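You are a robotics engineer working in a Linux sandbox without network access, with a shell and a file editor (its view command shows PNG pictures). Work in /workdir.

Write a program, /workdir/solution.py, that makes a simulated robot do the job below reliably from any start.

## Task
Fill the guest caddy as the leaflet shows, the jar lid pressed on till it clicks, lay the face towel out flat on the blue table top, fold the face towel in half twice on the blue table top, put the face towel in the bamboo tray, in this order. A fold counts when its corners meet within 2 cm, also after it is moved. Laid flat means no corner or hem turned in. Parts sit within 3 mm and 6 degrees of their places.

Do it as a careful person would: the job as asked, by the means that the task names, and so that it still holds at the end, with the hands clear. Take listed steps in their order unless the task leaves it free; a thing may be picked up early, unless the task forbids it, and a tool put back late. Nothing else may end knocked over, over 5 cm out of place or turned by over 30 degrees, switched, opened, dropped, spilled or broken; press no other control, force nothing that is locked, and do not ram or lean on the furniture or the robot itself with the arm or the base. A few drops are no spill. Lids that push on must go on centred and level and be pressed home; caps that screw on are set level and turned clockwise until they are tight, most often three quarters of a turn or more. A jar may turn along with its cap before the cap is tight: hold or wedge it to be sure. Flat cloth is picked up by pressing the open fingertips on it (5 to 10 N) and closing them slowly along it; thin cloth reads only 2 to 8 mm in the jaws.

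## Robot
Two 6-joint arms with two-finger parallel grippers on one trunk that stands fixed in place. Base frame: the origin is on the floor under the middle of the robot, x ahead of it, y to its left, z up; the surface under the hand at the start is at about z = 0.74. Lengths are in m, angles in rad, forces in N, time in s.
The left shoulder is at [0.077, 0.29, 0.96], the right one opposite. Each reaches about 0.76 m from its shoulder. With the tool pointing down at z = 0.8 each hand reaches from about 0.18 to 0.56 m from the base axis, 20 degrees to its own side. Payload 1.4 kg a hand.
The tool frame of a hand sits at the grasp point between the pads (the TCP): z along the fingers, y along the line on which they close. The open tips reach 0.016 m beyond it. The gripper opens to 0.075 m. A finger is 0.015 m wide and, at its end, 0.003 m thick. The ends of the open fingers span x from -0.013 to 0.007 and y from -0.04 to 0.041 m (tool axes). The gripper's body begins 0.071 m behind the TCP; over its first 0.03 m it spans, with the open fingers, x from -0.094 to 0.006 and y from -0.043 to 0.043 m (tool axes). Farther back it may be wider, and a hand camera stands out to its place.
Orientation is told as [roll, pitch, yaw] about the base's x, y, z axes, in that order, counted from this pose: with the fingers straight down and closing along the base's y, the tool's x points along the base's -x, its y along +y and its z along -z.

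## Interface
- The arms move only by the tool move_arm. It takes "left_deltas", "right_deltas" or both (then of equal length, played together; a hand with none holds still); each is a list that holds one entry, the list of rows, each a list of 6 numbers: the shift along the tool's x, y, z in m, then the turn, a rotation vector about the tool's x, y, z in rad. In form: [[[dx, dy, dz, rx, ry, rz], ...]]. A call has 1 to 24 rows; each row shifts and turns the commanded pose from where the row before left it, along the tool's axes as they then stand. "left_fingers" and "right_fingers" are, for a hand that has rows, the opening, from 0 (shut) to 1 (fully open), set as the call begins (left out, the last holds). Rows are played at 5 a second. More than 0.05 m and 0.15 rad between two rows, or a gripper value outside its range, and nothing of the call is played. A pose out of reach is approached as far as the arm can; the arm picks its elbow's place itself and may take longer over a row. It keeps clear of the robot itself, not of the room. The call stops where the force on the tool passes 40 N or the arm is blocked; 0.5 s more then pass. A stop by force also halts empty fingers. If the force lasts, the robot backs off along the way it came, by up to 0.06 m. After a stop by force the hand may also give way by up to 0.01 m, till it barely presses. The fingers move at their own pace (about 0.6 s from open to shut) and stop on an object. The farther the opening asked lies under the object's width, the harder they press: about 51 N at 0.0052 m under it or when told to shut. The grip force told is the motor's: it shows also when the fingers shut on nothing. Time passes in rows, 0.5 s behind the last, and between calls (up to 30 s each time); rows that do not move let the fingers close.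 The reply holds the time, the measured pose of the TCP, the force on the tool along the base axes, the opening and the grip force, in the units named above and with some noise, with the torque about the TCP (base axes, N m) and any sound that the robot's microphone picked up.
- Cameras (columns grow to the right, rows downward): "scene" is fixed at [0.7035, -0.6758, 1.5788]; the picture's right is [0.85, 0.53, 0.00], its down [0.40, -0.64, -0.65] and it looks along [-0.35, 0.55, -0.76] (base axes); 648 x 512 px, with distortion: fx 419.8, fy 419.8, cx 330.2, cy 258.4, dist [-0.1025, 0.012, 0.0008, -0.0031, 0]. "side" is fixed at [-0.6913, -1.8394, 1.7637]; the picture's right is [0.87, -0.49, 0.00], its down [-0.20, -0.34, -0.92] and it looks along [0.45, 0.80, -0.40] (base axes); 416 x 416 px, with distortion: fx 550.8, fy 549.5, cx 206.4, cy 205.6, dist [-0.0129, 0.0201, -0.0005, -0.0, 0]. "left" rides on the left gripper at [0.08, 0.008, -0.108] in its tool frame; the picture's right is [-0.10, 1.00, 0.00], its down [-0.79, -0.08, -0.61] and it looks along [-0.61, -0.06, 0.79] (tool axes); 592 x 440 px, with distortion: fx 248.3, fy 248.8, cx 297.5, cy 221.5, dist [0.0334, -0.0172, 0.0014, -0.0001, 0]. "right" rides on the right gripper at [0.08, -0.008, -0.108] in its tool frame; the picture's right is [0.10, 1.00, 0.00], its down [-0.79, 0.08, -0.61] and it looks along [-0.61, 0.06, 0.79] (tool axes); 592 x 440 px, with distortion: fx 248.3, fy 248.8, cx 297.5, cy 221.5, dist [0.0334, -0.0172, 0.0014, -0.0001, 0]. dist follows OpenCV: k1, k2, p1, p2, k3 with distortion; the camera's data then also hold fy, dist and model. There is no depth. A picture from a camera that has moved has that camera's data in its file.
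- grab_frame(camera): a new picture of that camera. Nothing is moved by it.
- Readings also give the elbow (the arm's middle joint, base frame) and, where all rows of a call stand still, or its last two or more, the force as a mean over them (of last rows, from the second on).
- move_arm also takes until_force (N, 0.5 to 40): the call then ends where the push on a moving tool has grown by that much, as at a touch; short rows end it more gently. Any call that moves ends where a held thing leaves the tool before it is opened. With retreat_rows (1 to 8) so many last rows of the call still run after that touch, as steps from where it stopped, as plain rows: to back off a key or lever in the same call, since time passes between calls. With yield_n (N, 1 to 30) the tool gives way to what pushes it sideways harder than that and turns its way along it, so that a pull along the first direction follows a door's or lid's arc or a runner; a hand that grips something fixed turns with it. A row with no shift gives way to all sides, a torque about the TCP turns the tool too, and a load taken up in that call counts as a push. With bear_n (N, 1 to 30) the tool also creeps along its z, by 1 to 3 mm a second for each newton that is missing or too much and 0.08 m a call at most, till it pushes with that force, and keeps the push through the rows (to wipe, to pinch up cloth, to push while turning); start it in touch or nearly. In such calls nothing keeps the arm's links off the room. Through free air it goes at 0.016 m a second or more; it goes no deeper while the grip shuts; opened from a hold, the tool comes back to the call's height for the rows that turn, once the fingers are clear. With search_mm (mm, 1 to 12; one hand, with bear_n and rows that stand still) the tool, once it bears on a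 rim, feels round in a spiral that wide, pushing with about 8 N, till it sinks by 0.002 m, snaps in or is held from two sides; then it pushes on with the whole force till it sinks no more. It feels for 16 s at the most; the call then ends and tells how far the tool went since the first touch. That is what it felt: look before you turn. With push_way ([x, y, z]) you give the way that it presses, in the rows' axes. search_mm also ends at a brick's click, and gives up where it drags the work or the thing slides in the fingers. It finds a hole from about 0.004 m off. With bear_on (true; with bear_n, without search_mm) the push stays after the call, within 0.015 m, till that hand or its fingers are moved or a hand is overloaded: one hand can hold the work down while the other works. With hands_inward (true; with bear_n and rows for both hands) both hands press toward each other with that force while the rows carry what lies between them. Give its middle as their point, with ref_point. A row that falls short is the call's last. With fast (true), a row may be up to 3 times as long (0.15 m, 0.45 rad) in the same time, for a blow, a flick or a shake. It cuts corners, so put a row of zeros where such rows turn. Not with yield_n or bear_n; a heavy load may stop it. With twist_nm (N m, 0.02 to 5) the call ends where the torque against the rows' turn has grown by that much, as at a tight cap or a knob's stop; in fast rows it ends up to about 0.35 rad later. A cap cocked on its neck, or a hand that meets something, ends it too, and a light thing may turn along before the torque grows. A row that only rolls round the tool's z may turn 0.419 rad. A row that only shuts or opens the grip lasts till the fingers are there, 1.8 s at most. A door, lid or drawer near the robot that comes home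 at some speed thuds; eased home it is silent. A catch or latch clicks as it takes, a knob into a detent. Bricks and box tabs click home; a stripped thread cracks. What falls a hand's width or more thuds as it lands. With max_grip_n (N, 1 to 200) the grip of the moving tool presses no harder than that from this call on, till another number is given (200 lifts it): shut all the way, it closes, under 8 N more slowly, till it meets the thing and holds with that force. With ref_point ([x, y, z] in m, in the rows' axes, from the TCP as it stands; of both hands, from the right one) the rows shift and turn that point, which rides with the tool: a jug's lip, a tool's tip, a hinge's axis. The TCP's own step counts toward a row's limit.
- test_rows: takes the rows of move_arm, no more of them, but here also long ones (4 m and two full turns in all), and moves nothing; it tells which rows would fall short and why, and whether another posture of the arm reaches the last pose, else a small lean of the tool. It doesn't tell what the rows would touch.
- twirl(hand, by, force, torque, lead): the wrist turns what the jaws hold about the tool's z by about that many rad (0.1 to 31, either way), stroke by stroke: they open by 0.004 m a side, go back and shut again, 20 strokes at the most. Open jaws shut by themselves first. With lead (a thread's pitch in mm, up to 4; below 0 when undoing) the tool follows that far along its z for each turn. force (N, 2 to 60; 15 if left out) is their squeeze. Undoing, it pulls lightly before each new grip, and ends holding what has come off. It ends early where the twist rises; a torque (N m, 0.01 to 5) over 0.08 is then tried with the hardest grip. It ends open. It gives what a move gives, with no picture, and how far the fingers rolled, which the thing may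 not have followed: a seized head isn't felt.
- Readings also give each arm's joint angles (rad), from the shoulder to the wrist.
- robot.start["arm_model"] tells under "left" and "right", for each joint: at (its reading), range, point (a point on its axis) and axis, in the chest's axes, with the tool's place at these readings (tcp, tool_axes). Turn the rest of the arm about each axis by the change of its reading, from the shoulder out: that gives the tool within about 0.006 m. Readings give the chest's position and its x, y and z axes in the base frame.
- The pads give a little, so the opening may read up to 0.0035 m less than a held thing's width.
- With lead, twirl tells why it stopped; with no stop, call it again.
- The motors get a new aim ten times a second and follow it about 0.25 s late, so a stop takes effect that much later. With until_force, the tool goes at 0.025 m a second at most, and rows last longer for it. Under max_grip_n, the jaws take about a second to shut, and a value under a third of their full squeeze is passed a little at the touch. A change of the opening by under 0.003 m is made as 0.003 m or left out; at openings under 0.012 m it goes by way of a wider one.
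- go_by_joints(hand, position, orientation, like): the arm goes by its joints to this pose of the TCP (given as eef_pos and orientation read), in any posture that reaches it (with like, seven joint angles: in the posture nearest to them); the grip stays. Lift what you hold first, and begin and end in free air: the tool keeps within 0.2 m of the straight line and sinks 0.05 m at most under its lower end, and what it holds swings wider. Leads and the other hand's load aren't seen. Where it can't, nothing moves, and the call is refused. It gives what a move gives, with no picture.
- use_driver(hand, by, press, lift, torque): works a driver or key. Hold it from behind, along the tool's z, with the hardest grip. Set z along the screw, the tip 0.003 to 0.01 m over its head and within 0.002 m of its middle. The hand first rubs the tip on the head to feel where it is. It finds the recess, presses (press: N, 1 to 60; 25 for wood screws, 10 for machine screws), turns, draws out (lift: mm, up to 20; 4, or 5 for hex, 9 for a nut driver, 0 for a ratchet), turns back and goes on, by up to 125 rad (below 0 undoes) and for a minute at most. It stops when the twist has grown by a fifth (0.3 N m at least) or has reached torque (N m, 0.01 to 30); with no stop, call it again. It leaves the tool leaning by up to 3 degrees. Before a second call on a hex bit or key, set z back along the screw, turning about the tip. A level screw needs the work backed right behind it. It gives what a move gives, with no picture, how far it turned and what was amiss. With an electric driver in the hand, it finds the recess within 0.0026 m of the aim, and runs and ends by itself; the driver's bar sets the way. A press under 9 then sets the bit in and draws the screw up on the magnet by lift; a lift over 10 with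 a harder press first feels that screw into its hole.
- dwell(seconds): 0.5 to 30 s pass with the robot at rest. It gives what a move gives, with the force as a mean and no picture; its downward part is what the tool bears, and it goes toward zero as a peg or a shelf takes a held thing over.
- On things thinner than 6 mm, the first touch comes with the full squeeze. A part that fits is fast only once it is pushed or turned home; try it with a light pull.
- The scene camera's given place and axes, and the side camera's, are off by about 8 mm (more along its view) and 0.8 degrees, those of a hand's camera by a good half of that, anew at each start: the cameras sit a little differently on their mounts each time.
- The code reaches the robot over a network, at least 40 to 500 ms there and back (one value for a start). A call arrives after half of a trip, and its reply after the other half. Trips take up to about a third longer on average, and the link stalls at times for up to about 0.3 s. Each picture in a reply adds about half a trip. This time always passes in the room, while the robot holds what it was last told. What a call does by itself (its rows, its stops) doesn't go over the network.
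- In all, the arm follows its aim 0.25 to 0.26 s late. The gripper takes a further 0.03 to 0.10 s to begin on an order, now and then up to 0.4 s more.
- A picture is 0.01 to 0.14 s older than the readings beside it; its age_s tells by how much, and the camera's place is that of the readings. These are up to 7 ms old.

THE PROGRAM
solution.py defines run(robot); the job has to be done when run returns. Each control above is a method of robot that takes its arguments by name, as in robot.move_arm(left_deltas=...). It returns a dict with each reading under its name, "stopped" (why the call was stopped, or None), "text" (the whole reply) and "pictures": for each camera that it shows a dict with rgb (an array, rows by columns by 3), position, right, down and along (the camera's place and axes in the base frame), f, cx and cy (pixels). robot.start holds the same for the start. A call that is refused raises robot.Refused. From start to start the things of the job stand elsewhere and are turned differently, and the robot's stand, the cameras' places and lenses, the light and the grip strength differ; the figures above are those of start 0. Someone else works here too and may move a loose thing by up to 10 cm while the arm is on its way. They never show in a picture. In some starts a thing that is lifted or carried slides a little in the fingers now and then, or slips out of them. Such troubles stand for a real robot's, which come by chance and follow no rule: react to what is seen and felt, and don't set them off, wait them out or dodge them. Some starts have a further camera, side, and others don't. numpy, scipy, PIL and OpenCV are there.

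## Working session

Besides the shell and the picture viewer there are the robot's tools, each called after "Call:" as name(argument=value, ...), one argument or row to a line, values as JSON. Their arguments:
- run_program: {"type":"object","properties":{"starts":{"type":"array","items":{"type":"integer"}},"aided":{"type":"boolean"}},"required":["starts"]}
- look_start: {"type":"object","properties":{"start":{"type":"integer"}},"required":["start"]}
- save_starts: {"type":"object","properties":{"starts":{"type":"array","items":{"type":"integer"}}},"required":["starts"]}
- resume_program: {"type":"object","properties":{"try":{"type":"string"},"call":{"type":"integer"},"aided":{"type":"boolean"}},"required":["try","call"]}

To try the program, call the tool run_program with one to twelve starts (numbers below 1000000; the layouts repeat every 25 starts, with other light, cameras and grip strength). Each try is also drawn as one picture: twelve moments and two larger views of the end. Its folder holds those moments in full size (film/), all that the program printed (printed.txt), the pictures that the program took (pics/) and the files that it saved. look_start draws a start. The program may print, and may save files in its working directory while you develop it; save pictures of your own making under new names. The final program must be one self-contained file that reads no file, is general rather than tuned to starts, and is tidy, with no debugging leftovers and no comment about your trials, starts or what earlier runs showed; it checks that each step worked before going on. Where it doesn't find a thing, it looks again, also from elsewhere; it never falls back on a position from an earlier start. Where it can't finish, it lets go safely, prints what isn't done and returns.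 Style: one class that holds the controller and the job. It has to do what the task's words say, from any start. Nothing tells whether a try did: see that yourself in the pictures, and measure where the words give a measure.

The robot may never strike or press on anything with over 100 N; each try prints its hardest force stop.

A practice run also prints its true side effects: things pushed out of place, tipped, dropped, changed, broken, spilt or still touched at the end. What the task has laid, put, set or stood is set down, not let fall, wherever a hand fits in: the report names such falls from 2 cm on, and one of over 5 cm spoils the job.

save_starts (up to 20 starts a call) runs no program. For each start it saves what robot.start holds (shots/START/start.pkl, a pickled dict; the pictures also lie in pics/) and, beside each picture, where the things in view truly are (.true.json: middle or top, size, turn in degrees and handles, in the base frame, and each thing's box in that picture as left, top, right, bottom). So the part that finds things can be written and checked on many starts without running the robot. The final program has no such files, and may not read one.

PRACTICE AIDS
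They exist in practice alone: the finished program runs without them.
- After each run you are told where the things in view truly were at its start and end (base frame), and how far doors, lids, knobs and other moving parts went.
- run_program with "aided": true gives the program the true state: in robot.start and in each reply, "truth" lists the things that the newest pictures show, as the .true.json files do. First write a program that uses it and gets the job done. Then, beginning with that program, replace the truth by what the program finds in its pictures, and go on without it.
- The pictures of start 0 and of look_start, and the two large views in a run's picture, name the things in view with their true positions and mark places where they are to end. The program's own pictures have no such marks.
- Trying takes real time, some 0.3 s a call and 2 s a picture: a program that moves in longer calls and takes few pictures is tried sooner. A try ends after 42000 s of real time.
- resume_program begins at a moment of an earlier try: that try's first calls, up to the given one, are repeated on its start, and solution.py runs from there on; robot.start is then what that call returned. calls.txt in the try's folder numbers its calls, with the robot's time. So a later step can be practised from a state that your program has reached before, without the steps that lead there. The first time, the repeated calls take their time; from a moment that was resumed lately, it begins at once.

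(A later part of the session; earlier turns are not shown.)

```bash
cd /workdir/dev; python e2.py 057 2>&1 | head -40; python e1.py 057 2>&1 | head -50
```

```text
7_390:402 w29 f -4,-13, -2 o  0, -5, 22 z -> w28 f -2, -9, -1 o  1, -7, 19 z  5, 10, 21 j 74.5 E0.5 
7_390:545 w29 f -1, -6,  3 o  0,-10, 16 z -> w29 f -1, -5,  2 o  1, -5, 22 z  6, 10, 23 j 74.5 D0.5 
7_365:123 w25 f-12,-21,-22 o  3,-13,  8 z -> w28 f-12,-25,-26 o  6,-10, 11 z  0,  3, 13 j 74.6 D0.5 
7_365:219 w29 f-11,-19,-28 o  0,-11,  7 z -> w22 f -8,-14,-21 o  2,-12,  5 z  1,  2, 17 j 74.6 B0.8 
7_351:359 w22 f -9, -2,  8 o  0,  0, 12 z -> w22 f -9, -2,  8 o  0,  0, 12 z  5, 23, 31 j 74.7 D0.8 
7_381:181 w23 f -1, -8, -3 o -2, -8, 14 z -> w23 f -1, -8, -3 o -2, -8, 14 z  6, 13, 19 j 74.7 C0.5 
7_381:237 w20 f -3, -9, -9 o -2, -7, 13 z -> w20 f -3, -9, -9 o -2, -7, 13 z  5, 21, 18 j 74.7 C0.5 
7_381:288 w20 f -3,-10, -6 o -1, -7, 12 z -> w20 f -3,-10, -6 o -1, -7, 12 z  6, 20, 18 j 74.7 E0.8 
7_381:450 w20 f -1,-11, -5 o  0, -8, 10 z -> w20 f  0, -7, -1 o -2, -8, 10 z  6, 21, 18 j 74.7 D0.8 
7_406:108 w23 f -8,-14,-17 o -4, -3, 16 z -> w23 f -8,-14,-17 o -4, -3, 16 z  9, 37, 34 j 74.7 A0.5 
7_406:225 w18 f -2, -5, -4 o-13,-14,  3 z -> w18 f -2, -5, -4 o-13,-14,  3 z  8, 42, 37 j 74.7 C0.8 
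7_406:268 w19 f  0, -3, -1 o-13,-16,  2 z -> w19 f  0, -3, -1 o-13,-16,  2 z  6, 40, 37 j 74.7 A0.5 
7_406:322 w19 f -1, -4, -1 o-13,-16,  2 z -> w35 f -3,  0, -7 o-14,-27,  7 z  2, 31, 28 j 74.7 E0.5 
7_365:151 w28 f-11,-22,-27 o  2,-12,  9 z -> w28 f -8,-20,-26 o  2, -9, 11 z  2,  1, 16 j 74.8 E0.5 
7_365:412 w37 f -3,  7,-28 o-13,-26,-17 z -> w95 f-14,  3,  7 o 41, 78, 95 z  5,  5,  5 j 74.8 8.6 7.7 6.6 A0.5 [29, 54]
7_426:285 w19 f-12, -9,-12 o  2,  0, 14 z -> w19 f-12, -9,-12 o  2,  0, 14 z  3, 13, 32 j 74.8 C0.5 
7_390:337 w26 f -3,-10,  3 o  3, -4, 18 z -> w31 f -2,-11,  4 o  2, -1, 25 z  5, 10, 22 j 74.9 D0.8 
7_390:470 w28 f -3, -8, -4 o  0, -9, 18 z -> w27 f -1, -3, -1 o  0,-12, 14 z  6, 10, 23 j 74.9 C0.5 
7_401:258 w22 f -7, -5,  5 o  0, -1, 17 z -> w22 f -7, -5,  5 o  0, -1, 17 z  8, 22, 23 j 74.9 D0.8 
7_401:317 w14 f -6,  0,  1 o  0, -6,  6 z -> w14 f -6,  0,  1 o  0, -6,  6 z  9, 32, 30 j 74.9 E0.8 
7_221:434 w38 f -9,-18,-13 o  2, 12, 35 z -> w30 f -8,-17,-25 o -2, -1, 16 z  7, 29, 26 j 75.0  
7_351:425 w22 f -7,-18,-11 o  0,-12,  3 z -> w22 f -7,-18,-11 o  0,-12,  3 z  3, 38, 38 j 75.0 D0.8 
7_351:486 w21 f -7,-18,-11 o  1,-10,  3 z -> w21 f -7,-18,-11 o  1,-10,  3 z  3, 41, 41 j 75.0 C0.5 
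7_365:283 w27 f-10,-13,-27 o -1,-16,  0 z -> w26 f-11,-13,-26 o -1,-13, -2 z  2,  2, 18 j 75.0 B0.8 
7_365:344 w26 f-10,-18,-24 o  4, -5, 10 z -> w37 f-13,-24,-22 o  0,-12, 24 z  2,  0, 15 j 75.0 D0.5 
7_381:118 w25 f -4, -9,  0 o -3,-12, 11 z -> w22 f -1, -7, -3 o -2, -8, 14 z  6, 13, 19 j 75.0 E0.5 
7_381:340 w20 f -3,-10, -5 o -1, -6, 12 z -> w20 f -2,-10, -6 o -1, -8, 10 z  7, 20, 18 j 75.0 C0.5 
7_381:397 w20 f -2,-11, -5 o -1, -7, 11 z -> w20 f -1,-10, -5 o  0, -9, 10 z  7, 20, 18 j 75.0 A0.8 
7_381:501 w20 f  0, -8,  0 o -2, -8, 10 z -> w18 f  0, -7, -2 o -2, -9,  8 z  6, 22, 20 j 75.0 A0.8 
7_406:171 w21 f -4, -5,-11 o-12,-19,  1 z -> w21 f -4, -5,-11 o-12,-19,  1 z  9, 41, 41 j 75.0 C0.5 
7_406:380 w35 f -6, -6, -6 o-13,-26,  9 z -> w34 f -5, -2, -5 o -2,-21, 12 z  7, 42, 35 j 75.0 E0.5 
7_406:410 w34 f -6, -3, -4 o -1,-21, 12 z -> w34 f -6, -3, -4 o -1,-21, 12 z  7, 42, 35 j 75.0 C0.5 
7_406:424 w34 f -6, -3, -4 o -1,-21, 12 z -> w34 f -6, -3, -4 o -1,-21, 12 z  7, 42, 35 j 75.0 C0.8 
7_406:569 w33 f -9,-11, -7 o  4, 10, 32 z -> w34 f-10,-13,-17 o  1,  7, 29 z  5, 10, 17 j 75.0  
7_426:338 w11 f-10, -7, -5 o  4, -2,  1 z -> w11 f-10, -7, -5 o  4, -2,  1 z  7, 16, 43 j 75.1 B0.8 
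7_426:360 w11 f -9, -7, -5 o  5, -1,  1 z -> w11 f -9, -7, -5 o  5, -1,  1 z  7, 16, 43 j 75.1 B0.8 
7_426:372 w11 f -9, -7, -5 o  5, -1,  1 z -> w11 f -9, -7, -5 o  5, -1,  1 z  7, 16, 43 j 75.1 D0.5 
7_426:384 w11 f -9, -7, -5 o  5, -1,  1 z -> w11 f -9, -7, -5 o  5, -1,  1 z  7, 16, 43 j 75.1 C0.5 
7_426:528 w15 f-12, -6,  0 o  4,  0, 13 z -> w15 f-12, -6,  0 o  4,  0, 13 z  6, 10, 35 j 75.1 C0.5 
7_221   0:  6,  0, -6 s1: -7, 10,-20 j3.5 c2:-12, 32, -9 c3:-16, 19, 12 end: -5, 23, 17  BLmove [-8.  3.] TL [ 5. -7.]
7_351   0: -9,  7,  0 s1: -9,  4, -6 j4.8 c2:-26, 17, -1 c3:-25, 16, 12 end:-16, 23, 17  BLmove [-18. -21.] TL [-18. -18.]
7_356   0:-42, 26,  1 s1:-49, -1, 11 j3.2 c2:-52, -1, 14 c3:-37,-25,  2 end:-27, -1, -4  BLmove [ -9. -31.] TL [-2. -3.]
7_365   0: -5,  2, -5 s1: -1, -4,-15 j5.9 c2: -5,  3,-13 c3: -3, 15,-12 end:  1, 21, 17  BLmove [  8. -15.] TL [ 4. -7.]
7_365   0:  2, -4, -4 s1: 13, 12,-37 j4.4 c2:  4, 32,-16 c3:  8, 19,  3 end: 15, 30, 23  BLmove [-9. -4.] TL [-20. -21.]
7_381   0: -7,  3, -5 s1:  3,  2,-20 j4.9 c2: -1, 11,-11 c3: -7, 15,  4 end:-15, 22, 14  BLmove [ -7. -22.] TL [-18. -21.]
7_390   0: -7,  1, -5 s1:-12, 11,-19 j4.2 c2:-13, 24,-13 c3:-18, 24,  4 end:-13, 20, 13  BLmove [-7. -7.] TL [ -3. -17.]
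7_401   0:-21,  0, -1 s1:-19, -3, -5 j4.3 c2:-19, -1, -5 c3:-20,  7, -5 end:-14, 17,  1  BLmove [-11. -28.] TL [-12. -24.]
7_406   0: -6, -6, -5 s1: -6,  5,-24 j4.0 c2:-10,  2,-14 c3: -9, 14, -4 end: -3, 22,  9  BLmove [-3. -8.] TL [ -4. -20.]
7_406   0: -9, -3, -7 s1: -3,  2,-27 j5.3 c2: -4,  8,-16 c3: -5, 16, -4 end: -3, 21,  6  BLmove [ -5. -12.] TL [-11. -19.]
7_415   0: -6, -6, -5 s1: -4,  5,-30 j4.2 c2: -4,147,-128 c3: 27,198,-38 end: 21,216, -8  BLmove [-3.  3.] TL [-5. -9.]
7_415   0: -6,  0, -5 s1:  2,  3,-26 j4.7 c2:  4,156,-117 c3: 13,201,-40 end:  7,210,-15  BLmove [-6. -3.] TL [-14.  -6.]
7_426   0: -5, -3, -6 s1: -5,  6,-13 j4.8 c2: -7, 21,-12 c3: -7, 19, -1 end: -2, 26, 10  BLmove [-14. -21.] TL [-13. -31.]
7_426   0: -4, -1, -6 s1:  5, -3,-14 j5.8 c2:  0, 28,-19 c3: -2, 30,  5 end: -5, 24, 17  BLmove [ -7. -15.] TL [-17. -14.]
7_431   0:-41, 22,  0 s1:-41,-14, -5 j5.3 c2:-40,-13,-12 c3:-44, 19, -3 end:-44, -2, 15  BLmove [ -1. -36.] TL [-1.  1.]
```

```bash
cd /workdir; for r in 058 059 060 061 062 063 064 065; do echo == $r; grep -o "DO='''.*" -A14 runs/${r}_start301/solution.py | sed "/'''$/q" | cut -c1-170 | head -8; grep -E ' w [0-9]+ f' runs/${r}_start301/log.txt | sed 's/, /,/g; s/ F .*//' | cut -c1-120; done | head -210
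```

```text
== 058
[90 0] start    w 24 f [0,-3,7,8] o [0,-2,-19,5] z [3,9,25,25] tip [79,62,202] j 74.8
[95 174] down     w 25 f [0,-3,7,8] o [0,-2,-19,6] z [3,9,25,25] tip [33,33,22] j 0.0
[97 176] stroke   w 25 f [5,3,16,13] o [-20,-22,-39,-14] z [3,9,25,24] tip [33,11,21] j 0.0
[99 177] free     w 25 f [5,3,15,12] o [-20,-22,-38,-14] z [3,9,23,25] tip [34,12,50] j 0.0
[104 182] down     w 25 f [5,3,15,12] o [-20,-22,-38,-14] z [3,9,23,25] tip [32,34,20] j 0.0
[106 184] stroke   w 18 f [13,10,23,19] o [-40,-42,-51,-33] z [3,9,31,25] tip [31,13,19] j 0.0
[108 186] free     w 18 f [13,10,23,19] o [-40,-42,-51,-33] z [3,9,30,25] tip [31,11,49] j 0.0
[112 190] down     w 19 f [13,10,23,19] o [-40,-42,-51,-32] z [3,9,30,26] tip [32,34,17] j 0.0
[114 192] stroke   w 11 f [17,15,25,23] o [-48,-46,-51,-44] z [3,8,35,27] tip [32,16,16] j 0.0
[116 193] free     w 11 f [17,15,25,23] o [-47,-46,-51,-44] z [3,8,35,27] tip [33,10,49] j 0.0
[119 196] down     w 11 f [17,15,25,23] o [-47,-46,-50,-44] z [3,8,35,27] tip [32,33,15] j 0.0
[121 198] stroke   w 9 f [17,16,23,22] o [-47,-47,-52,-45] z [3,8,36,27] tip [30,16,15] j 0.0
[123 199] free     w 9 f [17,16,24,23] o [-47,-47,-51,-45] z [3,8,36,27] tip [31,9,50] j 0.0
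== 059
[90 0] start    w 24 f [0,-3,7,8] o [0,-2,-19,5] z [3,9,25,25] tip [79,62,202] j 74.8
[95 174] down     w 25 f [0,-3,7,8] o [0,-2,-19,6] z [3,9,25,26] tip [52,44,18] j 0.0
[97 177] stroke   w 14 f [7,4,18,15] o [-46,-45,-49,-43] z [3,9,35,29] tip [51,-18,18] j 0.0
[99 179] free     w 14 f [6,4,18,13] o [-45,-45,-49,-44] z [3,9,34,30] tip [52,-22,51] j 0.0
[106 186] down     w 14 f [7,4,18,13] o [-45,-45,-49,-45] z [3,9,34,30] tip [88,14,17] j 0.0
[108 188] stroke   w 15 f [20,18,33,26] o [-31,-31,-36,-24] z [3,9,31,21] tip [87,56,17] j 0.0
[110 190] free     w 16 f [20,18,32,25] o [-31,-32,-38,-24] z [3,9,30,21] tip [86,58,49] j 0.0
== 060
[90 0] start    w 24 f [0,-3,7,8] o [0,-2,-19,5] z [3,9,25,25] tip [79,62,202] j 74.8
[95 175] p2       w 26 f [-27,-30,-21,-18] o [-20,-20,-39,-14] z [3,9,25,26] tip [34,34,14] j 41.1
[97 177] p4       w 14 f [-32,-33,-24,-21] o [-43,-42,-45,-36] z [3,9,30,49] tip [26,-1,18] j 41.1
[99 179] p6       w 17 f [-32,-35,-24,-21] o [-42,-44,-47,-35] z [3,9,31,38] tip [27,16,13] j 41.1
[101 181] pNone    w 16 f [-33,-36,-24,-23] o [-40,-41,-44,-31] z [3,9,30,32] tip [28,28,48] j 41.1
[106 184] seen     w 16 f [-33,-36,-24,-23] o [-40,-41,-44,-31] z [3,9,30,32] tip [-19,-37,58] j 75.1
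[111 187] scoop    w 16 f [-33,-36,-24,-23] o [-40,-41,-44,-31] z [3,9,30,32] tip [-21,-37,59] j 75.1
== 061
DO='''global MISMATCH
[90 0] start    w 24 f [0,-3,7,8] o [0,-2,-19,5] z [3,9,25,25] tip [79,62,202] j 74.8
[95 175] p2       w 19 f [-24,-27,-17,-16] o [-30,-31,-43,-24] z [3,9,29,25] tip [31,28,14] j 0.0
[97 177] p4       w 13 f [-26,-28,-16,-19] o [-35,-38,-42,-34] z [3,8,30,21] tip [22,-2,19] j 0.0
[99 180] p7       w 15 f [-25,-28,-15,-19] o [-34,-37,-43,-33] z [3,8,31,23] tip [45,21,13] j 0.0
[101 182] p8       w 17 f [-20,-23,-11,-15] o [-14,-15,-26,-10] z [3,9,26,21] tip [48,61,13] j 0.0
[103 184] pNone    w 19 f [-20,-23,-11,-16] o [-14,-15,-28,-10] z [3,9,24,21] tip [54,64,50] j 0.0
[106 185] seen     w 19 f [-20,-23,-11,-16] o [-14,-15,-28,-10] z [3,9,24,21] tip [-19,-3,55] j 74.8
[115 195] scoop    w 16 f [0,-7,-2,6] o [-10,-9,-2,0] z [10,18,43,47] tip [33,4,13] j 8.2
[125 212] tray     w 63 f [4,43,48,49] o [62,33,17,24] z [11,8,16,24] tip [87,2,89] j 30.3
[134 227] seen     w 63 f [4,43,48,49] o [62,33,17,24] z [11,8,16,24] tip [28,33,60] j 74.8
[138 239] p2       w 63 f [4,29,40,34] o [56,14,4,2] z [12,8,16,25] tip [77,82,23] j 0.0
[140 240] p3       w 72 f [4,30,40,29] o [47,20,4,-20] z [23,8,16,33] tip [63,53,23] j 0.0
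[142 242] pNone    w 66 f [4,30,40,29] o [47,20,4,-14] z [23,8,16,26] tip [62,47,65] j 0.0
[148 249] seen     w 66 f [4,30,40,29] o [47,20,4,-14] z [23,8,16,26] tip [26,1,59] j 74.8
== 062
DO='''with suppress(Trouble): by_near(J,q,.06,.43,.04)
[90 0] start    w 24 f [0,-3,7,8] o [0,-2,-19,5] z [3,9,25,25] tip [79,62,202] j 74.8
[95 175] scoop    w 24 f [0,-3,7,8] o [0,-2,-19,5] z [3,9,25,25] tip [131,34,14] j 60.2
[107 193] scoop    w 25 f [22,19,31,30] o [-12,-14,-29,-5] z [3,9,25,25] tip [191,37,68] j 44.9
== 063
DO='''m=q.mean(0); J.stroke(q,[at(m,TABLE+FIRM),at(m+[.115,.02],TABLE+FIRM)]); stack(J,"slid")
[90 0] start    w 24 f [0,-3,7,8] o [0,-2,-19,5] z [3,9,25,25] tip [79,62,202] j 74.8
[93 174] slid     w 27 f [-109,-113,-105,-102] o [41,39,21,48] z [3,9,23,25] tip [-36,97,49] j 0.0
[102 186] scoop    w 26 f [-109,-112,-104,-101] o [40,39,21,47] z [3,9,23,25] tip [15,64,8] j 12.9
[104 190] hang     w 32 f [-71,-76,-95,-100] o [24,24,12,40] z [44,48,66,79] tip [-73,72,178] j 9.9
[106 192] over     w 32 f [-123,-128,-146,-151] o [34,34,22,50] z [38,43,62,74] tip [-121,83,174] j 9.9
[108 197] laid     w 30 f [-104,-110,-103,-96] o [21,22,10,39] z [3,9,20,24] tip [15,67,26] j 10.2
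[111 201] free     w 30 f [-104,-111,-103,-96] o [21,22,10,39] z [3,9,20,24] tip [51,64,86] j 30.3
[121 217] scoop    w 30 f [-96,-102,-92,-85] o [18,18,5,35] z [3,9,19,24] tip [13,66,12] j 8.5
[123 221] hang     w 36 f [-66,-74,-90,-99] o [13,9,-9,26] z [49,55,86,88] tip [-79,63,181] j 7.5
[125 225] over     w 39 f [-108,-121,-141,-144] o [-210,-214,-231,-197] z [44,50,82,85] tip [-114,-164,178] j 7.5
[127 229] laid     w 32 f [-101,-105,-89,-83] o [-224,-226,-242,-211] z [8,14,26,29] tip [20,-180,30] j 7.5
[130 234] free     w 31 f [-101,-106,-90,-84] o [-224,-226,-242,-212] z [8,14,26,29] tip [63,-185,89] j 30.3
== 064
DO='''m=q.mean(0); J.stroke(q,[at(m,TABLE+FIRM),at(m+[.115,.02],TABLE+FIRM)]); stack(J,"slid")
[90 0] start    w 24 f [0,-3,7,8] o [0,-2,-19,5] z [3,9,25,25] tip [79,62,202] j 74.8
[93 175] slid     w 27 f [-109,-113,-105,-102] o [42,41,22,49] z [3,9,23,25] tip [-35,97,49] j 0.0
[102 187] scoop    w 26 f [-108,-112,-104,-101] o [41,40,22,48] z [3,9,23,25] tip [14,67,9] j 13.3
[104 190] hang     w 34 f [-77,-82,-100,-106] o [26,25,13,44] z [48,51,71,80] tip [-80,77,180] j 8.2
[106 193] over     w 35 f [-121,-126,-146,-151] o [34,33,20,51] z [40,44,64,74] tip [-124,84,173] j 8.2
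[108 197] laid     w 32 f [-102,-108,-101,-98] o [21,23,11,43] z [3,8,19,25] tip [15,70,24] j 8.2
[111 202] free     w 32 f [-102,-108,-101,-98] o [21,23,11,43] z [3,8,20,25] tip [54,67,83] j 29.9
[120 216] scoop    w 32 f [-95,-100,-93,-85] o [18,20,9,40] z [3,9,20,24] tip [17,66,9] j 12.6
[122 219] hang     w 36 f [-76,-79,-91,-96] o [13,11,-3,33] z [48,54,79,91] tip [-72,65,181] j 8.2
[124 223] over     w 36 f [-135,-137,-149,-150] o [-211,-214,-227,-190] z [48,55,81,94] tip [-115,-165,183] j 8.2
[126 228] laid     w 39 f [-96,-106,-90,-81] o [-219,-218,-233,-195] z [8,14,24,30] tip [24,-182,29] j 8.2
[129 232] free     w 39 f [-97,-107,-90,-84] o [-219,-217,-233,-194] z [8,14,24,30] tip [63,-184,88] j 29.9
== 065
DO='''global MISMATCH
[90 0] start    w 24 f [0,-3,7,8] o [0,-2,-19,5] z [3,9,25,25] tip [79,62,202] j 74.8
[95 177] stroked  w 17 f [-19,-20,-3,-5] o [-41,-44,-45,-50] z [3,8,32,57] tip [24,-6,61] j 0.0
[98 179] seen     w 17 f [-19,-20,-3,-5] o [-41,-44,-45,-50] z [3,8,32,57] tip [-16,-31,60] j 74.8
[101 185] stroked  w 75 f [-49,-52,-39,-43] o [-44,-44,-45,30] z [3,8,33,52] tip [-51,30,50] j 1.7
[112 200] scoop    w 24 f [-51,-53,-44,-65] o [-44,-44,-44,-32] z [3,8,32,41] tip [50,40,8] j 7.8
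```

```bash
cd /workdir; cp -r src dev/src_066; cat dev/ed.py; cd dev; python - <<'E'
from ed import edit
edit('src/70_towel.py',
("    def scoop(self, spot, inward", "    def let_slip(", '''    def scoop(self, corner, inward, along, layers, stages):
        """The right hand takes all layers at an edge, so far along it from a corner.  It leans, so
        that one finger holds them down while the other slides under them from outside, by stages
        of opening and roll.  Gives the spot where it began, and the way from the corner to the grip."""
        hand, (opening, roll) = "right", stages[0]
        tip = at(corner + along + (opening / 2 * np.cos(roll) - 0.008) * inward,
                 TABLE + opening / 2 * abs(np.sin(roll)))
        spot = self.spot(hand, [Record(xy=corner, inward=unit(inward + unit(along)))], tip,
                         heading(np.sign(roll) * inward) - np.pi / 2, [roll], opening, but=["tray"])
        if spot is None:
            raise Trouble("no way to take the towel's edge")
        self.park("left")
        self.sight({hand: spot}, partial(square_corner, z=TABLE + 0.002 + layers * LAYER / 2), OPENING)
        self.press_on({hand: pose_of(spot)}, opening, 7.0, 0.004 + layers * LAYER)
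        upper = spot.tip[:2] + opening / 2 * np.cos(roll) * inward
        for opening, roll in stages[1:]:
            span, rise = max(opening, 0.008) * np.abs([np.cos(roll), np.sin(roll)])
            tip = at(upper - span / 2 * inward, TABLE + max(rise, layers * LAYER / 2) - rise / 2)
            q = reach(self.true_arm(hand), *tip_at(tip, tool_axes(*spot.attitude[:2], roll)))[0]
            way = q + self.give(hand, q, -7.0 * UP) - self.aims[hand]
            shares = [0.5] + [1.0] * (2 if opening else 4)
            stop = self.play({hand: self.aims[hand] + np.outer(shares, way)}, {hand: opening},
                             max_grip_n=50.0)
            if stop:
                break
        if stop or not self.holds_cloth(hand, layers):
            self.let_slip({hand: -0.7 * stages[0][0] * inward}, 0.8 * stages[0][0])
            raise Trouble(stop or "missed a layer of the towel")
        return spot, self.tip(hand)[:2] - spot.corners[0].xy

'''),
("    def edge_spot(", "    def scoop(", ""),
('''        hand, left, opening = "right", leftwards(half), 0.048
        ahead = -turned_left(left)
        spot = self.edge_spot(half[3], -left, -0.05 * ahead, -0.25, opening)
        bite, beside = self.scoop(spot, -left, 2, opening, 0.044) @ np.array([-left, ahead]).T
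''','''        hand, left = "right", leftwards(half)
        ahead = -turned_left(left)
        spot, grip = self.scoop(half[3], -left, -0.05 * ahead, 2, SCOOPS[2])
        bite, beside = -grip @ left, grip @ ahead
'''),
("    def tray_ways(self):", "    def in_place(", '''    def tray_ways(self, quarter):
        """The ways along the tray's rims that are nearest to those from the folded towel's open
        side to its fold, and from its hems to its crease."""
        own = heading(leftwards(quarter))
        way = yawed(own + wrap(heading(self.things["tray"].axes[:, 0]) - own, np.pi / 2))[:2, 0]
        return way, turned_left(way)

    def stroke(self, quarter, level, *shifts):
        """Sets the shut fingers lightly on the folded towel, and takes it along by the shifts."""
        start = quarter.mean(0) + 0.02 * unit(quarter[2] - quarter[1])
        ways = [leftwards(quarter)] + [self.tray_ways(quarter)[0]] * len(shifts)
        spots = [self.spot("right", [], at(start + shift, level + LIGHT), heading(way) - np.pi / 2,
                           opening=0.0, but=["tray"]) for shift, way in zip((0.0, *shifts), ways)]
        if None in spots:
            raise Trouble("no way to stroke the towel")
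        poses = [pose_of(spot) for spot in spots]
        self.park("left")
        self.travel({"right": raised(poses[0], 0.035)}, 0.0)
        self.settle("right", raised(poses[0], 0.02), 0.0015, 2)
        stop = self.go("right", *poses, poses[-1], raised(poses[-1], 0.035), step=0.008)
        if stop:
            raise Trouble(stop)

    def free_corner(self, quarter, level):
        """Where the outermost layers of the folded towel end at the corner at which they are free,
        and the way from there to the corner of its top layer."""
        spot = self.spot("right", corners_of(quarter)[2:3], at(quarter.mean(0), level),
                         heading(leftwards(quarter)) - np.pi / 2, but=["tray"])
        if spot is None:
            raise Trouble("no way to look at the towel's corners")
        view = self.sight({"right": spot}, partial(square_corner, z=level + 0.002), OPENING)
        corner = spot.corners[0]
        return corner.xy, top_corner(view, corner, level + 0.009) - corner.xy

    def even_out(self, corners, lie, allowed):
        """Where the layers of the folded towel end farther apart than allowed, nudges them against
        the tray's rim, from outside or inside.  Gives the towel's new corners, or else None."""
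        quarter = np.roll(corners, int(lie is STORED), 0)
        corner, gap = self.free_corner(quarter, lie.level)
        if norm(gap) < allowed:
            return None
        quarter, ways = quarter + corner - quarter[2], np.array(self.tray_ways(quarter))
        tray, sides = self.things["tray"].p[:2], norm(quarter[[3, 1]] - corner)
        if lie is STORED:
            stop = [-0.098, -0.098]
        else:
            stop = [SHAPES["tray"].size[1], np.clip((corner - tray) @ ways[1], -0.08, -0.025)]
            gap = (gap @ ways[0]) * ways[0]
        shift = tray + (stop + sides / 2) @ ways - quarter.mean(0)
        self.stroke(quarter, lie.level, shift, shift - gap)
        return quarter + shift

    def put_in_tray(self, quarter, square):
        """Lifts the folded towel by its open side and draws it out in the tray, that side towards
        the robot."""
        hand, above = "right", self.things["tray"].p + [-0.07, 0.0, 0.22]
        short = 0.04 - self.off_tray((quarter[1:2] + 2 * quarter[2]) / 3)[0]
        if short > 0.008:
            shift = short * self.tray_ways(quarter)[0]
            self.stroke(quarter, QUARTER.level, shift)
            quarter = quarter + shift
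        self.travel({hand: self.lifted(hand, (above, tool_axes(0.0, 0.1)), 0.0)}, OPENING)
        if "tray" not in self.look(hand).landmarks:
            del self.things["tray"]
            self.find(["tray"], [hand])
        inward, (left, back) = leftwards(quarter), self.tray_ways(quarter)
        spot, grip = self.scoop(quarter[2], inward, 0.05 * turned_left(inward), 4, SCOOPS[4])
        bite, beside = grip @ inward, grip @ turned_left(inward)
        hanging = 0.15 - bite
        self.carry({hand: [self.tip(hand) + at(far * inward, height) for far, height in
                           ((0.02, 0.06), (0.07, hanging + 0.01), (0.09, hanging + 0.05))]},
                   {hand: np.array([*spot.attitude[:2], 0.22])}, 0.015)
        end = self.things["tray"].p[:2] + (0.08 - bite) * back + (beside - 0.08) * left

        def lead(stations, roll, step, **options):
            if not self.holds_cloth(hand, 4):
                raise Trouble("a layer of the towel has slipped out")
            self.carry({hand: [at(end - share * hanging * back, TABLE + height)
                               for share, height in stations]},
                       {hand: np.array([heading(left) - np.pi, spot.attitude[1], roll])}, step, **options)

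        lead([(1.12, hanging + 0.06)], 0.3, 0.02, rest=3)
        lead([(1.12, hanging + 0.03), (0.87, 0.92 * hanging), (0.38, 0.48 * hanging), (0.13, 0.035),
              (0.0, 0.027)], 0.5, 0.012)
        self.let_slip({hand: 0.04 * back}, 0.055)
        return self.things["tray"].p[:2] + 0.17 * SQUARE

'''),
("        for look in range(60):", "            except Trouble as trouble:", '''        for look in range(LOOKS):
            lie, slack = (FLAT, HALF, QUARTER, STORED)[done], 0.0002 * max(look - LOOKS / 2, 0)
            try:
                cloth = self.see_towel(points, lie.level)
                points, corners = cloth.points[::20], neat_corners(cloth, lie, slack)
                if corners is not None and self.in_place(cloth, lie, slack) and tries < 5:
                    tries, self.tried = tries + 1, []
                    nudged = self.even_out(corners, lie, MISMATCH + 0.0015 * tries + slack) \\
                        if lie in (QUARTER, STORED) else None
                    if nudged is not None:
                        points = nudged
                    elif lie is STORED:
                        return
                    else:
                        points = steps[done](corners, square)
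                        done, tries = done + 1, 0
                    continue
                points = square = self.towel_place()
                done, tries = 0, 0
                if lie is FLAT:
                    self.spread_out(cloth, square)
                else:   # by the corner at which its layers are free
                    self.shake_out(cloth, square, cloth.middle + [0.1 if lie is STORED else -0.1, 0.1], DEEP)
'''))
edit('src/35_cloth.py',
("FIRM = 0.007 ", "SQUARE = ", '''LIGHT = 0.005           # how far over the level of its edges fingers aim to stroke the folded towel
MISMATCH = 0.012        # how far apart its layers may be seen to end
LOOKS = 80              # how often the towel is looked at before the job is given up
'''),
("# Turns of a hand from", '''# Opening and roll, stage by stage, of a hand that scoops up an edge of so many layers.
SCOOPS = {2: ((0.048, -0.2), (0.028, -0.3), (0.0, -0.3)),
          4: ((0.07, 0.19), (0.045, 0.31), (0.028, 0.52), (0.0, 0.52))}
# Turns of a hand from'''),
("0.022, 0.018, {2: 0.019}", "0.022, 0.018, {1: 0.019}"))
E
cd ..; dev/build.sh; sed -n 1,40p src/35_cloth.py; cat dev/smoke.py
```

```text
def edit(p,*pairs):
    p='/workdir/'+p; s=open(p).read()
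    for pr in pairs:
        if len(pr)==2:
            assert s.count(pr[0])>=1,(p,pr[0]); s=s.replace(*pr)
        else:
            a=s.index(pr[0]); b=s.index(pr[1],a+1) if pr[1] else len(s); s=s[:a]+pr[2]+s[b:]
    open(p,'w').write(s)
2550 solution.py


# ---------------------------------------------------------------------------- cloth

TOWEL = 0.295           # length of a hem
CLOTH = TABLE + 0.004   # level of a single layer
LAYER = 0.006           # how much each layer adds where the cloth lies loosely
PINCH = 0.042           # opening of the fingers as they come down on cloth
INSET = 0.017           # how far inside a corner they come down
DEEP = 0.075            # the same where both are to stand on the top layer, and take that alone
BITE = 0.017            # how much cloth the inner finger draws in as they shut across an edge
DRAG = 0.06             # how far the towel is dragged as it is laid, which unrolls its far hem
LIGHT = 0.005           # how far over the level of its edges fingers aim to stroke the folded towel
MISMATCH = 0.012        # how far apart its layers may be seen to end
LOOKS = 80              # how often the towel is looked at before the job is given up
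SQUARE = np.array([[-0.5, 0.5], [-0.5, -0.5], [0.5, -0.5], [0.5, 0.5]])   # from the near left corner
EDGE = 0.016            # least fall in brightness at a layer's edge
SQUEEZED = {1: 0.0018, 2: 0.0031, 4: 0.007}   # least opening of jaws that hold so many layers
# Opening and roll, stage by stage, of a hand that scoops up an edge of so many layers.
SCOOPS = {2: ((0.048, -0.2), (0.028, -0.3), (0.0, -0.3)),
          4: ((0.07, 0.19), (0.045, 0.31), (0.028, 0.52), (0.0, 0.52))}
# Turns of a hand from the way that leads into a corner, each with its cost.  The fingers shut
# square to a hem, since on the slant the weave gives; best across the hem that is lifted.
TWISTS = {-0.8: 0.0, 2.35: 0.1, 0.8: 1.2, -2.35: 1.3}
# How far inside the middle of a side a hand may take it, and how far turned; the best first.
SIDE_HOLDS = sorted(product((0.025, 0.035, 0.045), np.linspace(-0.6, 0.6, 9)),
                    key=lambda hold: hold[0] + 0.05 * abs(hold[1]))
# How the towel lies when flat, folded once, folded twice and stored: its sides, by how much they may
# be too short and too long, how far its outline may stray from them, how far its layers may end
# apart at the corners where they are free, and the level of its edges.
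Lie = namedtuple("Lie", "sides short long stray free level")
FLAT = Lie((TOWEL, TOWEL), 0.015, 0.03, 0.0095, {}, CLOTH)
HALF = Lie((TOWEL, 0.147), 0.013, 0.012, 0.014, {2: 0.016, 3: 0.016}, CLOTH + 0.003)
QUARTER = Lie((0.15, 0.15), 0.02, 0.025, 0.016, {2: 0.019}, CLOTH + 0.008)
STORED = Lie((0.15, 0.15), 0.025, 0.022, 0.018, {1: 0.019}, CLOTH + 0.012)
PLAN = np.moveaxis(np.mgrid[0.08:0.9:0.001, -0.7:0.5:0.001], 0, -1)


def plan_map(views, images, z):
    """The views' images laid on the level z and blended, and where any view shows that level."""
import sys,os,pickle,cv2,numpy as np
D=pickle.load(open('/workdir/runs/%s/log.pkl'%(sys.argv[1] if len(sys.argv)>1 else '015_start1'),'rb'))
os.makedirs('/tmp/smoke_start1',exist_ok=True); os.chdir('/tmp/smoke_start1')
for n,kw,rr in D['calls']:
    for p in (rr.get('pictures') or {}).values(): p['rgb']=cv2.imdecode(p['rgb'],1)
class R:
    Refused=RuntimeError; start=D['start']; i=0; n=0
    def __getattr__(s,name):
        def call(**kw):
            s.n+=1
            if s.n>int(sys.argv[2] if len(sys.argv)>2 else 45): raise SystemError('smoke done')
            j=next(j for j in range(s.i,len(D['calls'])) if D['calls'][j][0]==name and D['calls'][j][1].get('camera')==kw.get('camera'))
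            if kw.get('camera')!='scene': s.i=j+1
            return D['calls'][j][2]
        return call
g={}; exec(compile(open('/workdir/solution.py').read(),'solution.py','exec'),g); g['run'](R())
print(os.popen('cut -c1-170 log.txt | grep -v "^  " | tail -12').read())
```

```bash
cd /workdir/dev; cat > do6.txt <<'E'
_m=GuestCaddyJob.free_corner
def m(J,*a,_m=_m):
    r=_m(J,*a); log("GAP",im(r[1]),im(norm(r[1])),"corner",im(r[0])); stack(J,"seen"); shot(J); return r
GuestCaddyJob.free_corner=m
_s=GuestCaddyJob.stroke
def s(J,*a,_s=_s):
    log("stroke",im(a[2:])); _s(J,*a); stack(J,"stroked")
GuestCaddyJob.stroke=s
for k in range(3):
    p=J.even_out(q,QUARTER,.0135+.0015*k)
    if p is None: break
    q=again(J,p)
p=J.put_in_tray(q,None); shot(J)
AX[:]=[0,1],[1,0]; ORDER[1]=J.things["tray"].p[:2]-.1; stack(J,"tray")
for k in range(3):
    q=quadrangle(J.see_towel(p,STORED.level)).corners; shot(J)
    p=J.even_out(q,STORED,.0135+.0015*k)
    if p is None: break
E
python - <<'E'
s=open('x27r.py').read()
s=s.replace("""    try: r = _scoop(J, *a); log('bite', im(r @ AX.T)); return r""","""    try: r = _scoop(J, *a); log('bite', im(r[1] @ AX.T)); return r""")
open('x27r.py','w').write(s)
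E
./rr.sh do6.txt
```

```text
17:22:39
```

Call:
resume_program(
  try="056_start301",
  call=88,
  aided=true,
)

```text
start 301: the program ran to its end; ended at 319 s after 112 calls; force stops 0; side effects: none; picture: runs/068_start301/film.png
truly, at the start (base frame, m): tooth mug middle [0.414, 0.314, 0.782], turned -97.0 degrees; balm jar middle [0.301, 0.327, 0.767], turned -106.0 degrees; soap dish middle [0.385, 0.088, 0.753], turned -152.0 degrees; lotion bottle middle [0.445, 0.168, 0.784], turned -90.0 degrees; guest soap middle [0.39, 0.394, 0.751], turned -112.0 degrees; jar lid middle [0.341, 0.194, 0.747], turned -49.0 degrees; face towel middle [0.511, -0.2, 0.762], its own corners [[0.58, -0.107, 0.743], [0.553, -0.245, 0.743], [0.546, -0.296, 0.744], [0.394, -0.121, 0.749]], 31% lying open; blue table top top [0.63, -0.12, 0.74], turned -90.0 degrees; bamboo tray top [0.455, -0.47, 0.745], turned -90.0 degrees; guest caddy middle [0.53, 0.19, 0.751], turned -90.0 degrees; bamboo tray middle [0.455, -0.47, 0.751], turned -90.0 degrees
truly, at the end (base frame, m): tooth mug middle [0.414, 0.314, 0.782], turned -97.0 degrees; balm jar middle [0.301, 0.327, 0.767], turned -106.0 degrees; soap dish middle [0.385, 0.088, 0.753], turned -152.0 degrees; lotion bottle middle [0.445, 0.168, 0.784], turned -90.0 degrees; guest soap middle [0.39, 0.394, 0.751], turned -112.0 degrees; jar lid middle [0.341, 0.194, 0.747], turned -49.0 degrees; face towel middle [0.42, -0.485, 0.761], its own corners [[0.33, -0.531, 0.77], [0.358, -0.542, 0.756], [0.36, -0.541, 0.748], [0.354, -0.536, 0.793]], 26% lying open; blue table top top [0.63, -0.12, 0.74], turned -90.0 degrees; bamboo tray top [0.455, -0.47, 0.745], turned -90.0 degrees; bamboo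 tray middle [0.455, -0.47, 0.751], turned -90.0 degrees; guest caddy middle [0.53, 0.19, 0.751], turned -90.0 degrees
```

```bash
cd /workdir; dev/last.sh | grep -vE 'look \[|see_towel'; cp runs/068_start301/shots.png dev/view/a.png
```

```text
17:27:42
runs/068_start301
[90 0] start    w 24 f [0,-3,7,8] o [0,-2,-19,5] z [3,9,25,25] tip [79,62,202] j 74.8 F [4.0,-1.0,-1.0]
[90 0] corner [2,-16]
[92 170] GAP [-4,24] 25 corner [443,-338]
[93 170] seen     w 24 f [0,-3,7,8] o [0,-2,-19,5] z [3,9,25,25] tip [10,-5,59] j 74.8 F [0.0,1.0,1.0]
[94 170] stroke [[26,-35],[26,-59]]
[99 179] stroked  w 14 f [-19,-22,-8,-13] o [-42,-41,-45,-39] z [3,9,35,24] tip [23,0,50] j 0.0 F [0.0,0.0,-4.0]
[104 187] GAP [1,18] 18 corner [457,-377]
[105 187] seen     w 14 f [-19,-22,-8,-13] o [-42,-41,-45,-39] z [3,9,35,24] tip [-3,-39,59] j 74.8 F [-6.0,1.0,1.0]
[106 187] stroke [[-1,-1],[-1,-19]]
[111 196] stroked  w 13 f [-19,-22,-9,-12] o [-42,-41,-45,-39] z [3,9,36,24] tip [23,3,51] j 0.0 F [1.0,-0.0,-2.0]
[116 203] GAP [2,17] 17 corner [457,-376]
[117 203] seen     w 13 f [-19,-22,-9,-12] o [-42,-41,-45,-39] z [3,9,36,24] tip [-6,-38,60] j 74.5 F [-0.0,0.0,1.0]
[118 203] stroke [[-1,-1],[-1,-18]]
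[123 211] stroked  w 12 f [-19,-21,-9,-12] o [-42,-42,-45,-39] z [3,9,36,24] tip [22,2,51] j 0.0 F [-2.0,-0.0,-2.0]
[126 215] STEP tray 
[126 215] stroke [[0,37]]
[130 224] stroked  w 20 f [-28,-30,-21,-22] o [-10,-10,-24,-4] z [3,9,26,23] tip [31,58,51] j 0.0 F [0.0,-0.0,-2.0]
[144 241] tray.s1 [[452,-331,789],[466,-333,756],[476,-323,742],[463,-321,782]] open 0.23 near [14,12,13,12] wide 25 [74.5,13.9] [[432,-298,748]]
[144 241] bite [41,53]
[145 241] scoop    w 25 f [-29,-21,-7,-16] o [-1,-11,-12,-1] z [2,16,49,42] tip [17,18,8] j 13.9 F [-0.0,-3.0,8.0]
[147 245] tray.c2 [[483,-232,949],[495,-242,914],[501,-233,898],[492,-225,939]] open 0.13 near [11,11,11,11] wide 18 [74.5,12.2] []
[149 250] tray.c3 [[518,-527,947],[516,-541,912],[525,-544,897],[528,-538,937]] open 0.13 near [14,9,7,7] wide 18 [74.5,11.6] []
[151 254] tray.c4 [[399,-530,808],[403,-543,773],[415,-546,760],[409,-541,800]] open 0.23 near [14,6,8,6] wide 23 [74.5,11.6] [[420,-504,769]]
[154 258] tray.end [[375,-542,769],[390,-543,754],[386,-542,748],[398,-546,775]] open 0.25 near [11,4,4,9] wide 23 [74.5,54.7] []
[156 258] tray     w 23 f [29,28,29,25] o [33,37,22,45] z [8,14,29,35] tip [64,14,89] j 54.7 F [2.0,-0.0,-3.0]
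[162 267] GAP [25,3] 26 corner [371,-557]
[163 267] seen     w 23 f [29,28,29,25] o [33,37,22,45] z [8,14,29,35] tip [36,40,58] j 74.8 F [-0.0,1.0,1.0]
[164 267] stroke [[-13,-14],[-38,-17]]
[169 276] stroked  w 24 f [27,25,31,24] o [5,5,-12,11] z [8,18,34,44] tip [50,59,56] j 0.0 F [-0.0,1.0,-2.0]
[177 286] GAP [27,-1] 27 corner [336,-555]
[178 286] seen     w 24 f [27,25,31,24] o [5,5,-12,11] z [8,18,34,44] tip [19,-7,57] j 74.5 F [-4.0,4.0,0.0]
[179 286] stroke [[8,4],[-19,5]]
[184 294] stroked  w 26 f [27,27,36,30] o [5,5,-19,5] z [8,18,37,53] tip [58,50,56] j 0.0 F [0.0,-0.0,-2.0]
[193 310] GAP [30,-3] 30 corner [328,-552]
[194 310] seen     w 26 f [27,27,36,30] o [5,5,-19,5] z [8,18,37,53] tip [15,-16,58] j 75.1 F [-3.0,3.0,0.0]
[195 310] stroke [[13,3],[-16,6]]
[200 318] stroked  w 32 f [30,29,40,35] o [7,5,-23,1] z [8,16,30,53] tip [62,44,55] j 0.0 F [0.0,-2.0,-1.0]
```

View /workdir/dev/view/a.png

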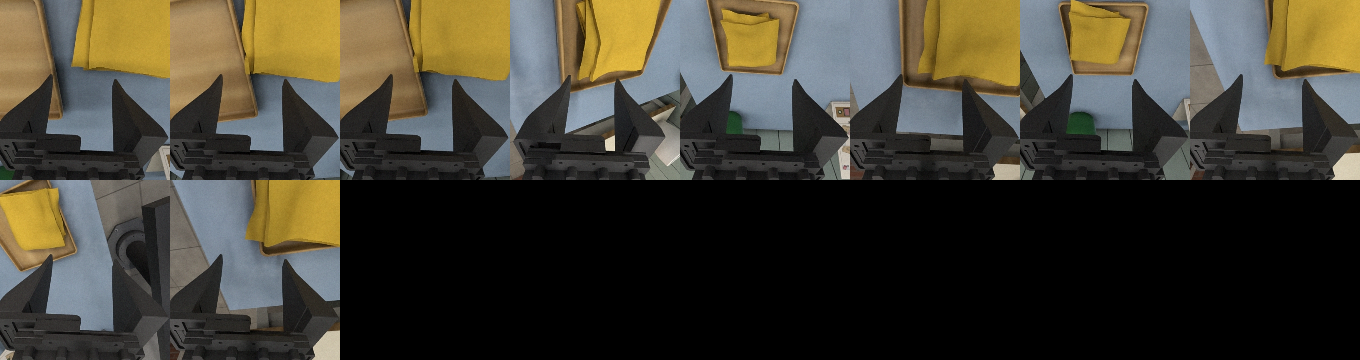

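```bash
cd /workdir; grep -E 'STEP|\.end|see_towel|look' runs/056_start301/log.txt | sed 's/, /,/g' | cut -c1-200 | head -24; python - <<'E'
import pickle
print(sorted(pickle.load(open('/workdir/runs/056_start301/states.pkl','rb')))[:30])
E
```

```text
[19 29] look [[580,-107,743],[553,-245,743],[546,-296,744],[394,-121,749]] open 0.31 near [141,51,51,187] wide 232 [75.1,75.1] []
[19 29] see_towel neat [] seen 1.00 area 0.0280 [[361,-128],[450,-297],[590,-263],[598,-143]] sides [191,144,120,238] missing [29,22,7,6] misfit 33 rag [38,67,34] hems [1.7,1.9,2.2]
[41 77] lay.end [[574,20,743],[579,-279,743],[283,-270,743],[282,10,751]] open 0.99 near [292,296,280,280] wide 414 [30.6,29.9] []
[51 99] look [[574,20,743],[579,-279,743],[283,-270,743],[282,10,751]] open 0.99 near [292,296,280,280] wide 414 [74.8,75.1] []
[51 99] see_towel neat [0] seen 1.00 area 0.0837 [[282,10],[288,-276],[579,-276],[573,14]] sides [286,292,290,291] missing [1,4,5,3] misfit 4 rag [12,7,7] hems [0.0,0.0,0.0]
[51 99] STEP f1 
[67 132] f1.end [[463,-28,748],[446,-325,749],[443,-323,743],[452,-28,743]] open 0.52 near [11,4,4,11] wide 297 [29.6,29.9] []
[71 141] look [[463,-28,748],[446,-325,749],[443,-323,743],[452,-28,743]] open 0.52 near [11,4,4,11] wide 297 [74.5,75.1] []
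[71 141] see_towel neat [1] seen 1.00 area 0.0439 [[318,-22],[298,-313],[448,-324],[466,-28]] sides [292,150,296,148] missing [4,0,5,5] misfit 5 rag [5,6,6] hems [0.0,0.1]
[71 141] STEP f2 
[87 164] f2.end [[437,-336,765],[450,-320,749],[447,-318,743],[440,-312,765]] open 0.27 near [21,4,4,9] wide 24 [74.5,23.8] []
[90 167] look [[437,-336,765],[450,-320,749],[447,-318,743],[440,-312,765]] open 0.27 near [21,4,4,9] wide 24 [74.5,74.8] []
[90 167] see_towel neat [2,3] seen 1.00 area 0.0224 [[314,-168],[298,-310],[443,-334],[467,-178]] sides [143,146,158,153] missing [6,2,2,5] misfit 4 rag [5,11,9] hems [1.2,1.8,2.2]
[90 167] STEP tray 
[102 185] tray.end [[431,-342,761],[441,-326,749],[439,-323,743],[433,-319,766]] open 0.27 near [19,4,4,7] wide 23 [74.5,41.8] []
[102 185] STEP down 
[105 188] down.end [[431,-342,761],[441,-326,749],[439,-323,743],[433,-319,766]] open 0.27 near [19,4,4,7] wide 23 [41.8,41.8] []
[108 191] look [[431,-342,761],[441,-326,749],[439,-323,743],[433,-319,766]] open 0.27 near [19,4,4,7] wide 23 [41.8,74.8] []
[108 191] see_towel neat [2,3] seen 1.00 area 0.0220 [[316,-168],[294,-309],[435,-339],[463,-182]] sides [143,144,160,147] missing [7,2,3,5] misfit 5 rag [7,9,9] hems [1.1,1.8,2.0]
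[108 191] STEP tray 
[118 207] tray.end [[426,-346,760],[439,-330,749],[438,-328,743],[428,-326,765]] open 0.27 near [20,2,2,10] wide 22 [41.8,41.8] []
[118 207] STEP down 
[121 210] down.end [[426,-346,760],[439,-330,749],[438,-328,743],[428,-326,765]] open 0.27 near [20,2,2,10] wide 22 [41.8,41.8] []
[124 214] look [[426,-346,760],[439,-330,749],[438,-328,743],[428,-326,765]] open 0.27 near [20,2,2,10] wide 22 [41.8,74.8] []
[2, 3, 5, 6, 8, 9, 11, 12, 15, 18, 21, 22, 24, 25, 44, 47, 50, 53, 54, 70, 73, 82, 89, 92, 94, 107, 110, 112, 123, 126]
```

```bash
cd /workdir/dev; python - <<'E'
s=open('x27r.py').read()
a=s.index("def main(robot):")
s=s[:a]+'''def halfs(J, tag):
    c = tw(J)[ORDER[0]]; L = (c[:, :2] - ORDER[1]) @ AX.T; t = J.tip('right')
    log('%-8s' % tag, 'TR-BR', im(L[1] - L[0]), 'TL-BL', im(L[2] - L[3]), 'BR', im(L[0]), 'BL', im(L[3]), 'z', im(c[:, 2] - TABLE), 'tip', im([*(t[:2] - ORDER[1]) @ AX.T, t[2] - TABLE]), 'j', mm(J.reading['right_opening']))
def pull(J, half, opening, side, back, extra, force=6.0, lift=.012):
    h, left = 'right', leftwards(half); ahead = -turned_left(left)
    spot = J.spot(h, corners_of(half)[2:3], at(half[2] + (opening / 2 + side) * left - back * ahead, HALF.level), heading(ahead), opening=opening)
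    J.park('left'); J.sight({h: spot}, partial(square_corner, z=HALF.level), OPENING); pose = pose_of(spot)
    J.press_on({h: pose}, opening, force, .02); halfs(J, 'down')
    J.grip({h: 0.0}, max_grip_n=50.0); halfs(J, 'shut'); shot(J)
    p, axes = raised(pose, lift)
    J.move({h: [(p, axes), (p - at(extra * left, 0), axes)]}, step=.006, rest=1); halfs(J, 'pulled')
    J.withdraw([h]); halfs(J, 'free'); shot(J)
def half_again(J, q): return quadrangle(J.see_towel(q, HALF.level)).corners
def main(robot):
    J = resumed(robot); STEP[:] = 'x', 0
    cloth = cloth_outline([J.look('right')], HALF.level); q = quadrangle(cloth).corners
    AX[1] = leftwards(q); AX[0] = turned_left(AX[1]); c = tw(J)
    o = np.argsort((c[:, :2] @ AX[1])); r, l = o[:2][np.argsort(c[o[:2], 2])], o[2:][np.argsort(-c[o[2:], 2])]
    ORDER[:] = np.r_[r, l], c[r[0], :2]; halfs(J, 'start')
    exec(DO, globals(), dict(J=J, q=q))
run = tapped(main)
'''
open('x28r.py','w').write(s)
E
cat > rh.sh <<'E'
#!/bin/bash
cd /workdir/dev; python rs2.py ${2:-056_start301} ${3:-69} x28r.py "DO='''$(cat $1)'''"; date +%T
E
chmod +x rh.sh
cat > do7.txt <<'E'
pull(J,q,.03,.012,.02,0.0)
q=half_again(J,q)
p=J.fold_again(q,None); stack(J,"f2"); shot(J)
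q=again(J,p)
corner,gap=J.free_corner(q,QUARTER.level); log("GAP",im(gap)); shot(J)
p=J.put_in_tray(q,None); shot(J)
AX[:]=[0,1],[1,0]; ORDER[1]=J.things["tray"].p[:2]-.1; stack(J,"tray")
q=quadrangle(J.see_towel(p,STORED.level)).corners; shot(J)
corner,gap=J.free_corner(np.roll(q,1,0),STORED.level); log("GAP",im(gap)); shot(J)
E
./rh.sh do7.txt; ls -la ../solution.py
```

```text
17:39:59
-rw-r--r-- 1 agent agent 177161 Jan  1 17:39 ../solution.py
```

Call:
resume_program(
  try="056_start301",
  call=69,
  aided=true,
)

```text
start 301: the program ran to its end; ended at 243 s after 80 calls; force stops 0; side effects: none; picture: runs/069_start301/film.png
truly, at the start (base frame, m): tooth mug middle [0.414, 0.314, 0.782], turned -97.0 degrees; balm jar middle [0.301, 0.327, 0.767], turned -106.0 degrees; soap dish middle [0.385, 0.088, 0.753], turned -152.0 degrees; lotion bottle middle [0.445, 0.168, 0.784], turned -90.0 degrees; guest soap middle [0.39, 0.394, 0.751], turned -112.0 degrees; jar lid middle [0.341, 0.194, 0.747], turned -49.0 degrees; face towel middle [0.511, -0.2, 0.762], its own corners [[0.58, -0.107, 0.743], [0.553, -0.245, 0.743], [0.546, -0.296, 0.744], [0.394, -0.121, 0.749]], 31% lying open; blue table top top [0.63, -0.12, 0.74], turned -90.0 degrees; bamboo tray top [0.455, -0.47, 0.745], turned -90.0 degrees; guest caddy middle [0.53, 0.19, 0.751], turned -90.0 degrees; bamboo tray middle [0.455, -0.47, 0.751], turned -90.0 degrees
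truly, at the end (base frame, m): tooth mug middle [0.414, 0.314, 0.782], turned -97.0 degrees; balm jar middle [0.301, 0.327, 0.767], turned -106.0 degrees; soap dish middle [0.385, 0.088, 0.753], turned -152.0 degrees; lotion bottle middle [0.445, 0.168, 0.784], turned -90.0 degrees; guest soap middle [0.39, 0.394, 0.751], turned -112.0 degrees; jar lid middle [0.341, 0.194, 0.747], turned -49.0 degrees; face towel middle [0.466, -0.476, 0.761], its own corners [[0.378, -0.529, 0.76], [0.394, -0.528, 0.752], [0.4, -0.523, 0.748], [0.396, -0.538, 0.776]], 25% lying open; blue table top top [0.63, -0.12, 0.74], turned -90.0 degrees; bamboo tray top [0.455, -0.47, 0.745], turned -90.0 degrees; bamboo tray middle [0.455, -0.47, 0.751], turned -90.0 degrees; guest caddy middle [0.53, 0.19, 0.751], turned -90.0 degrees
```

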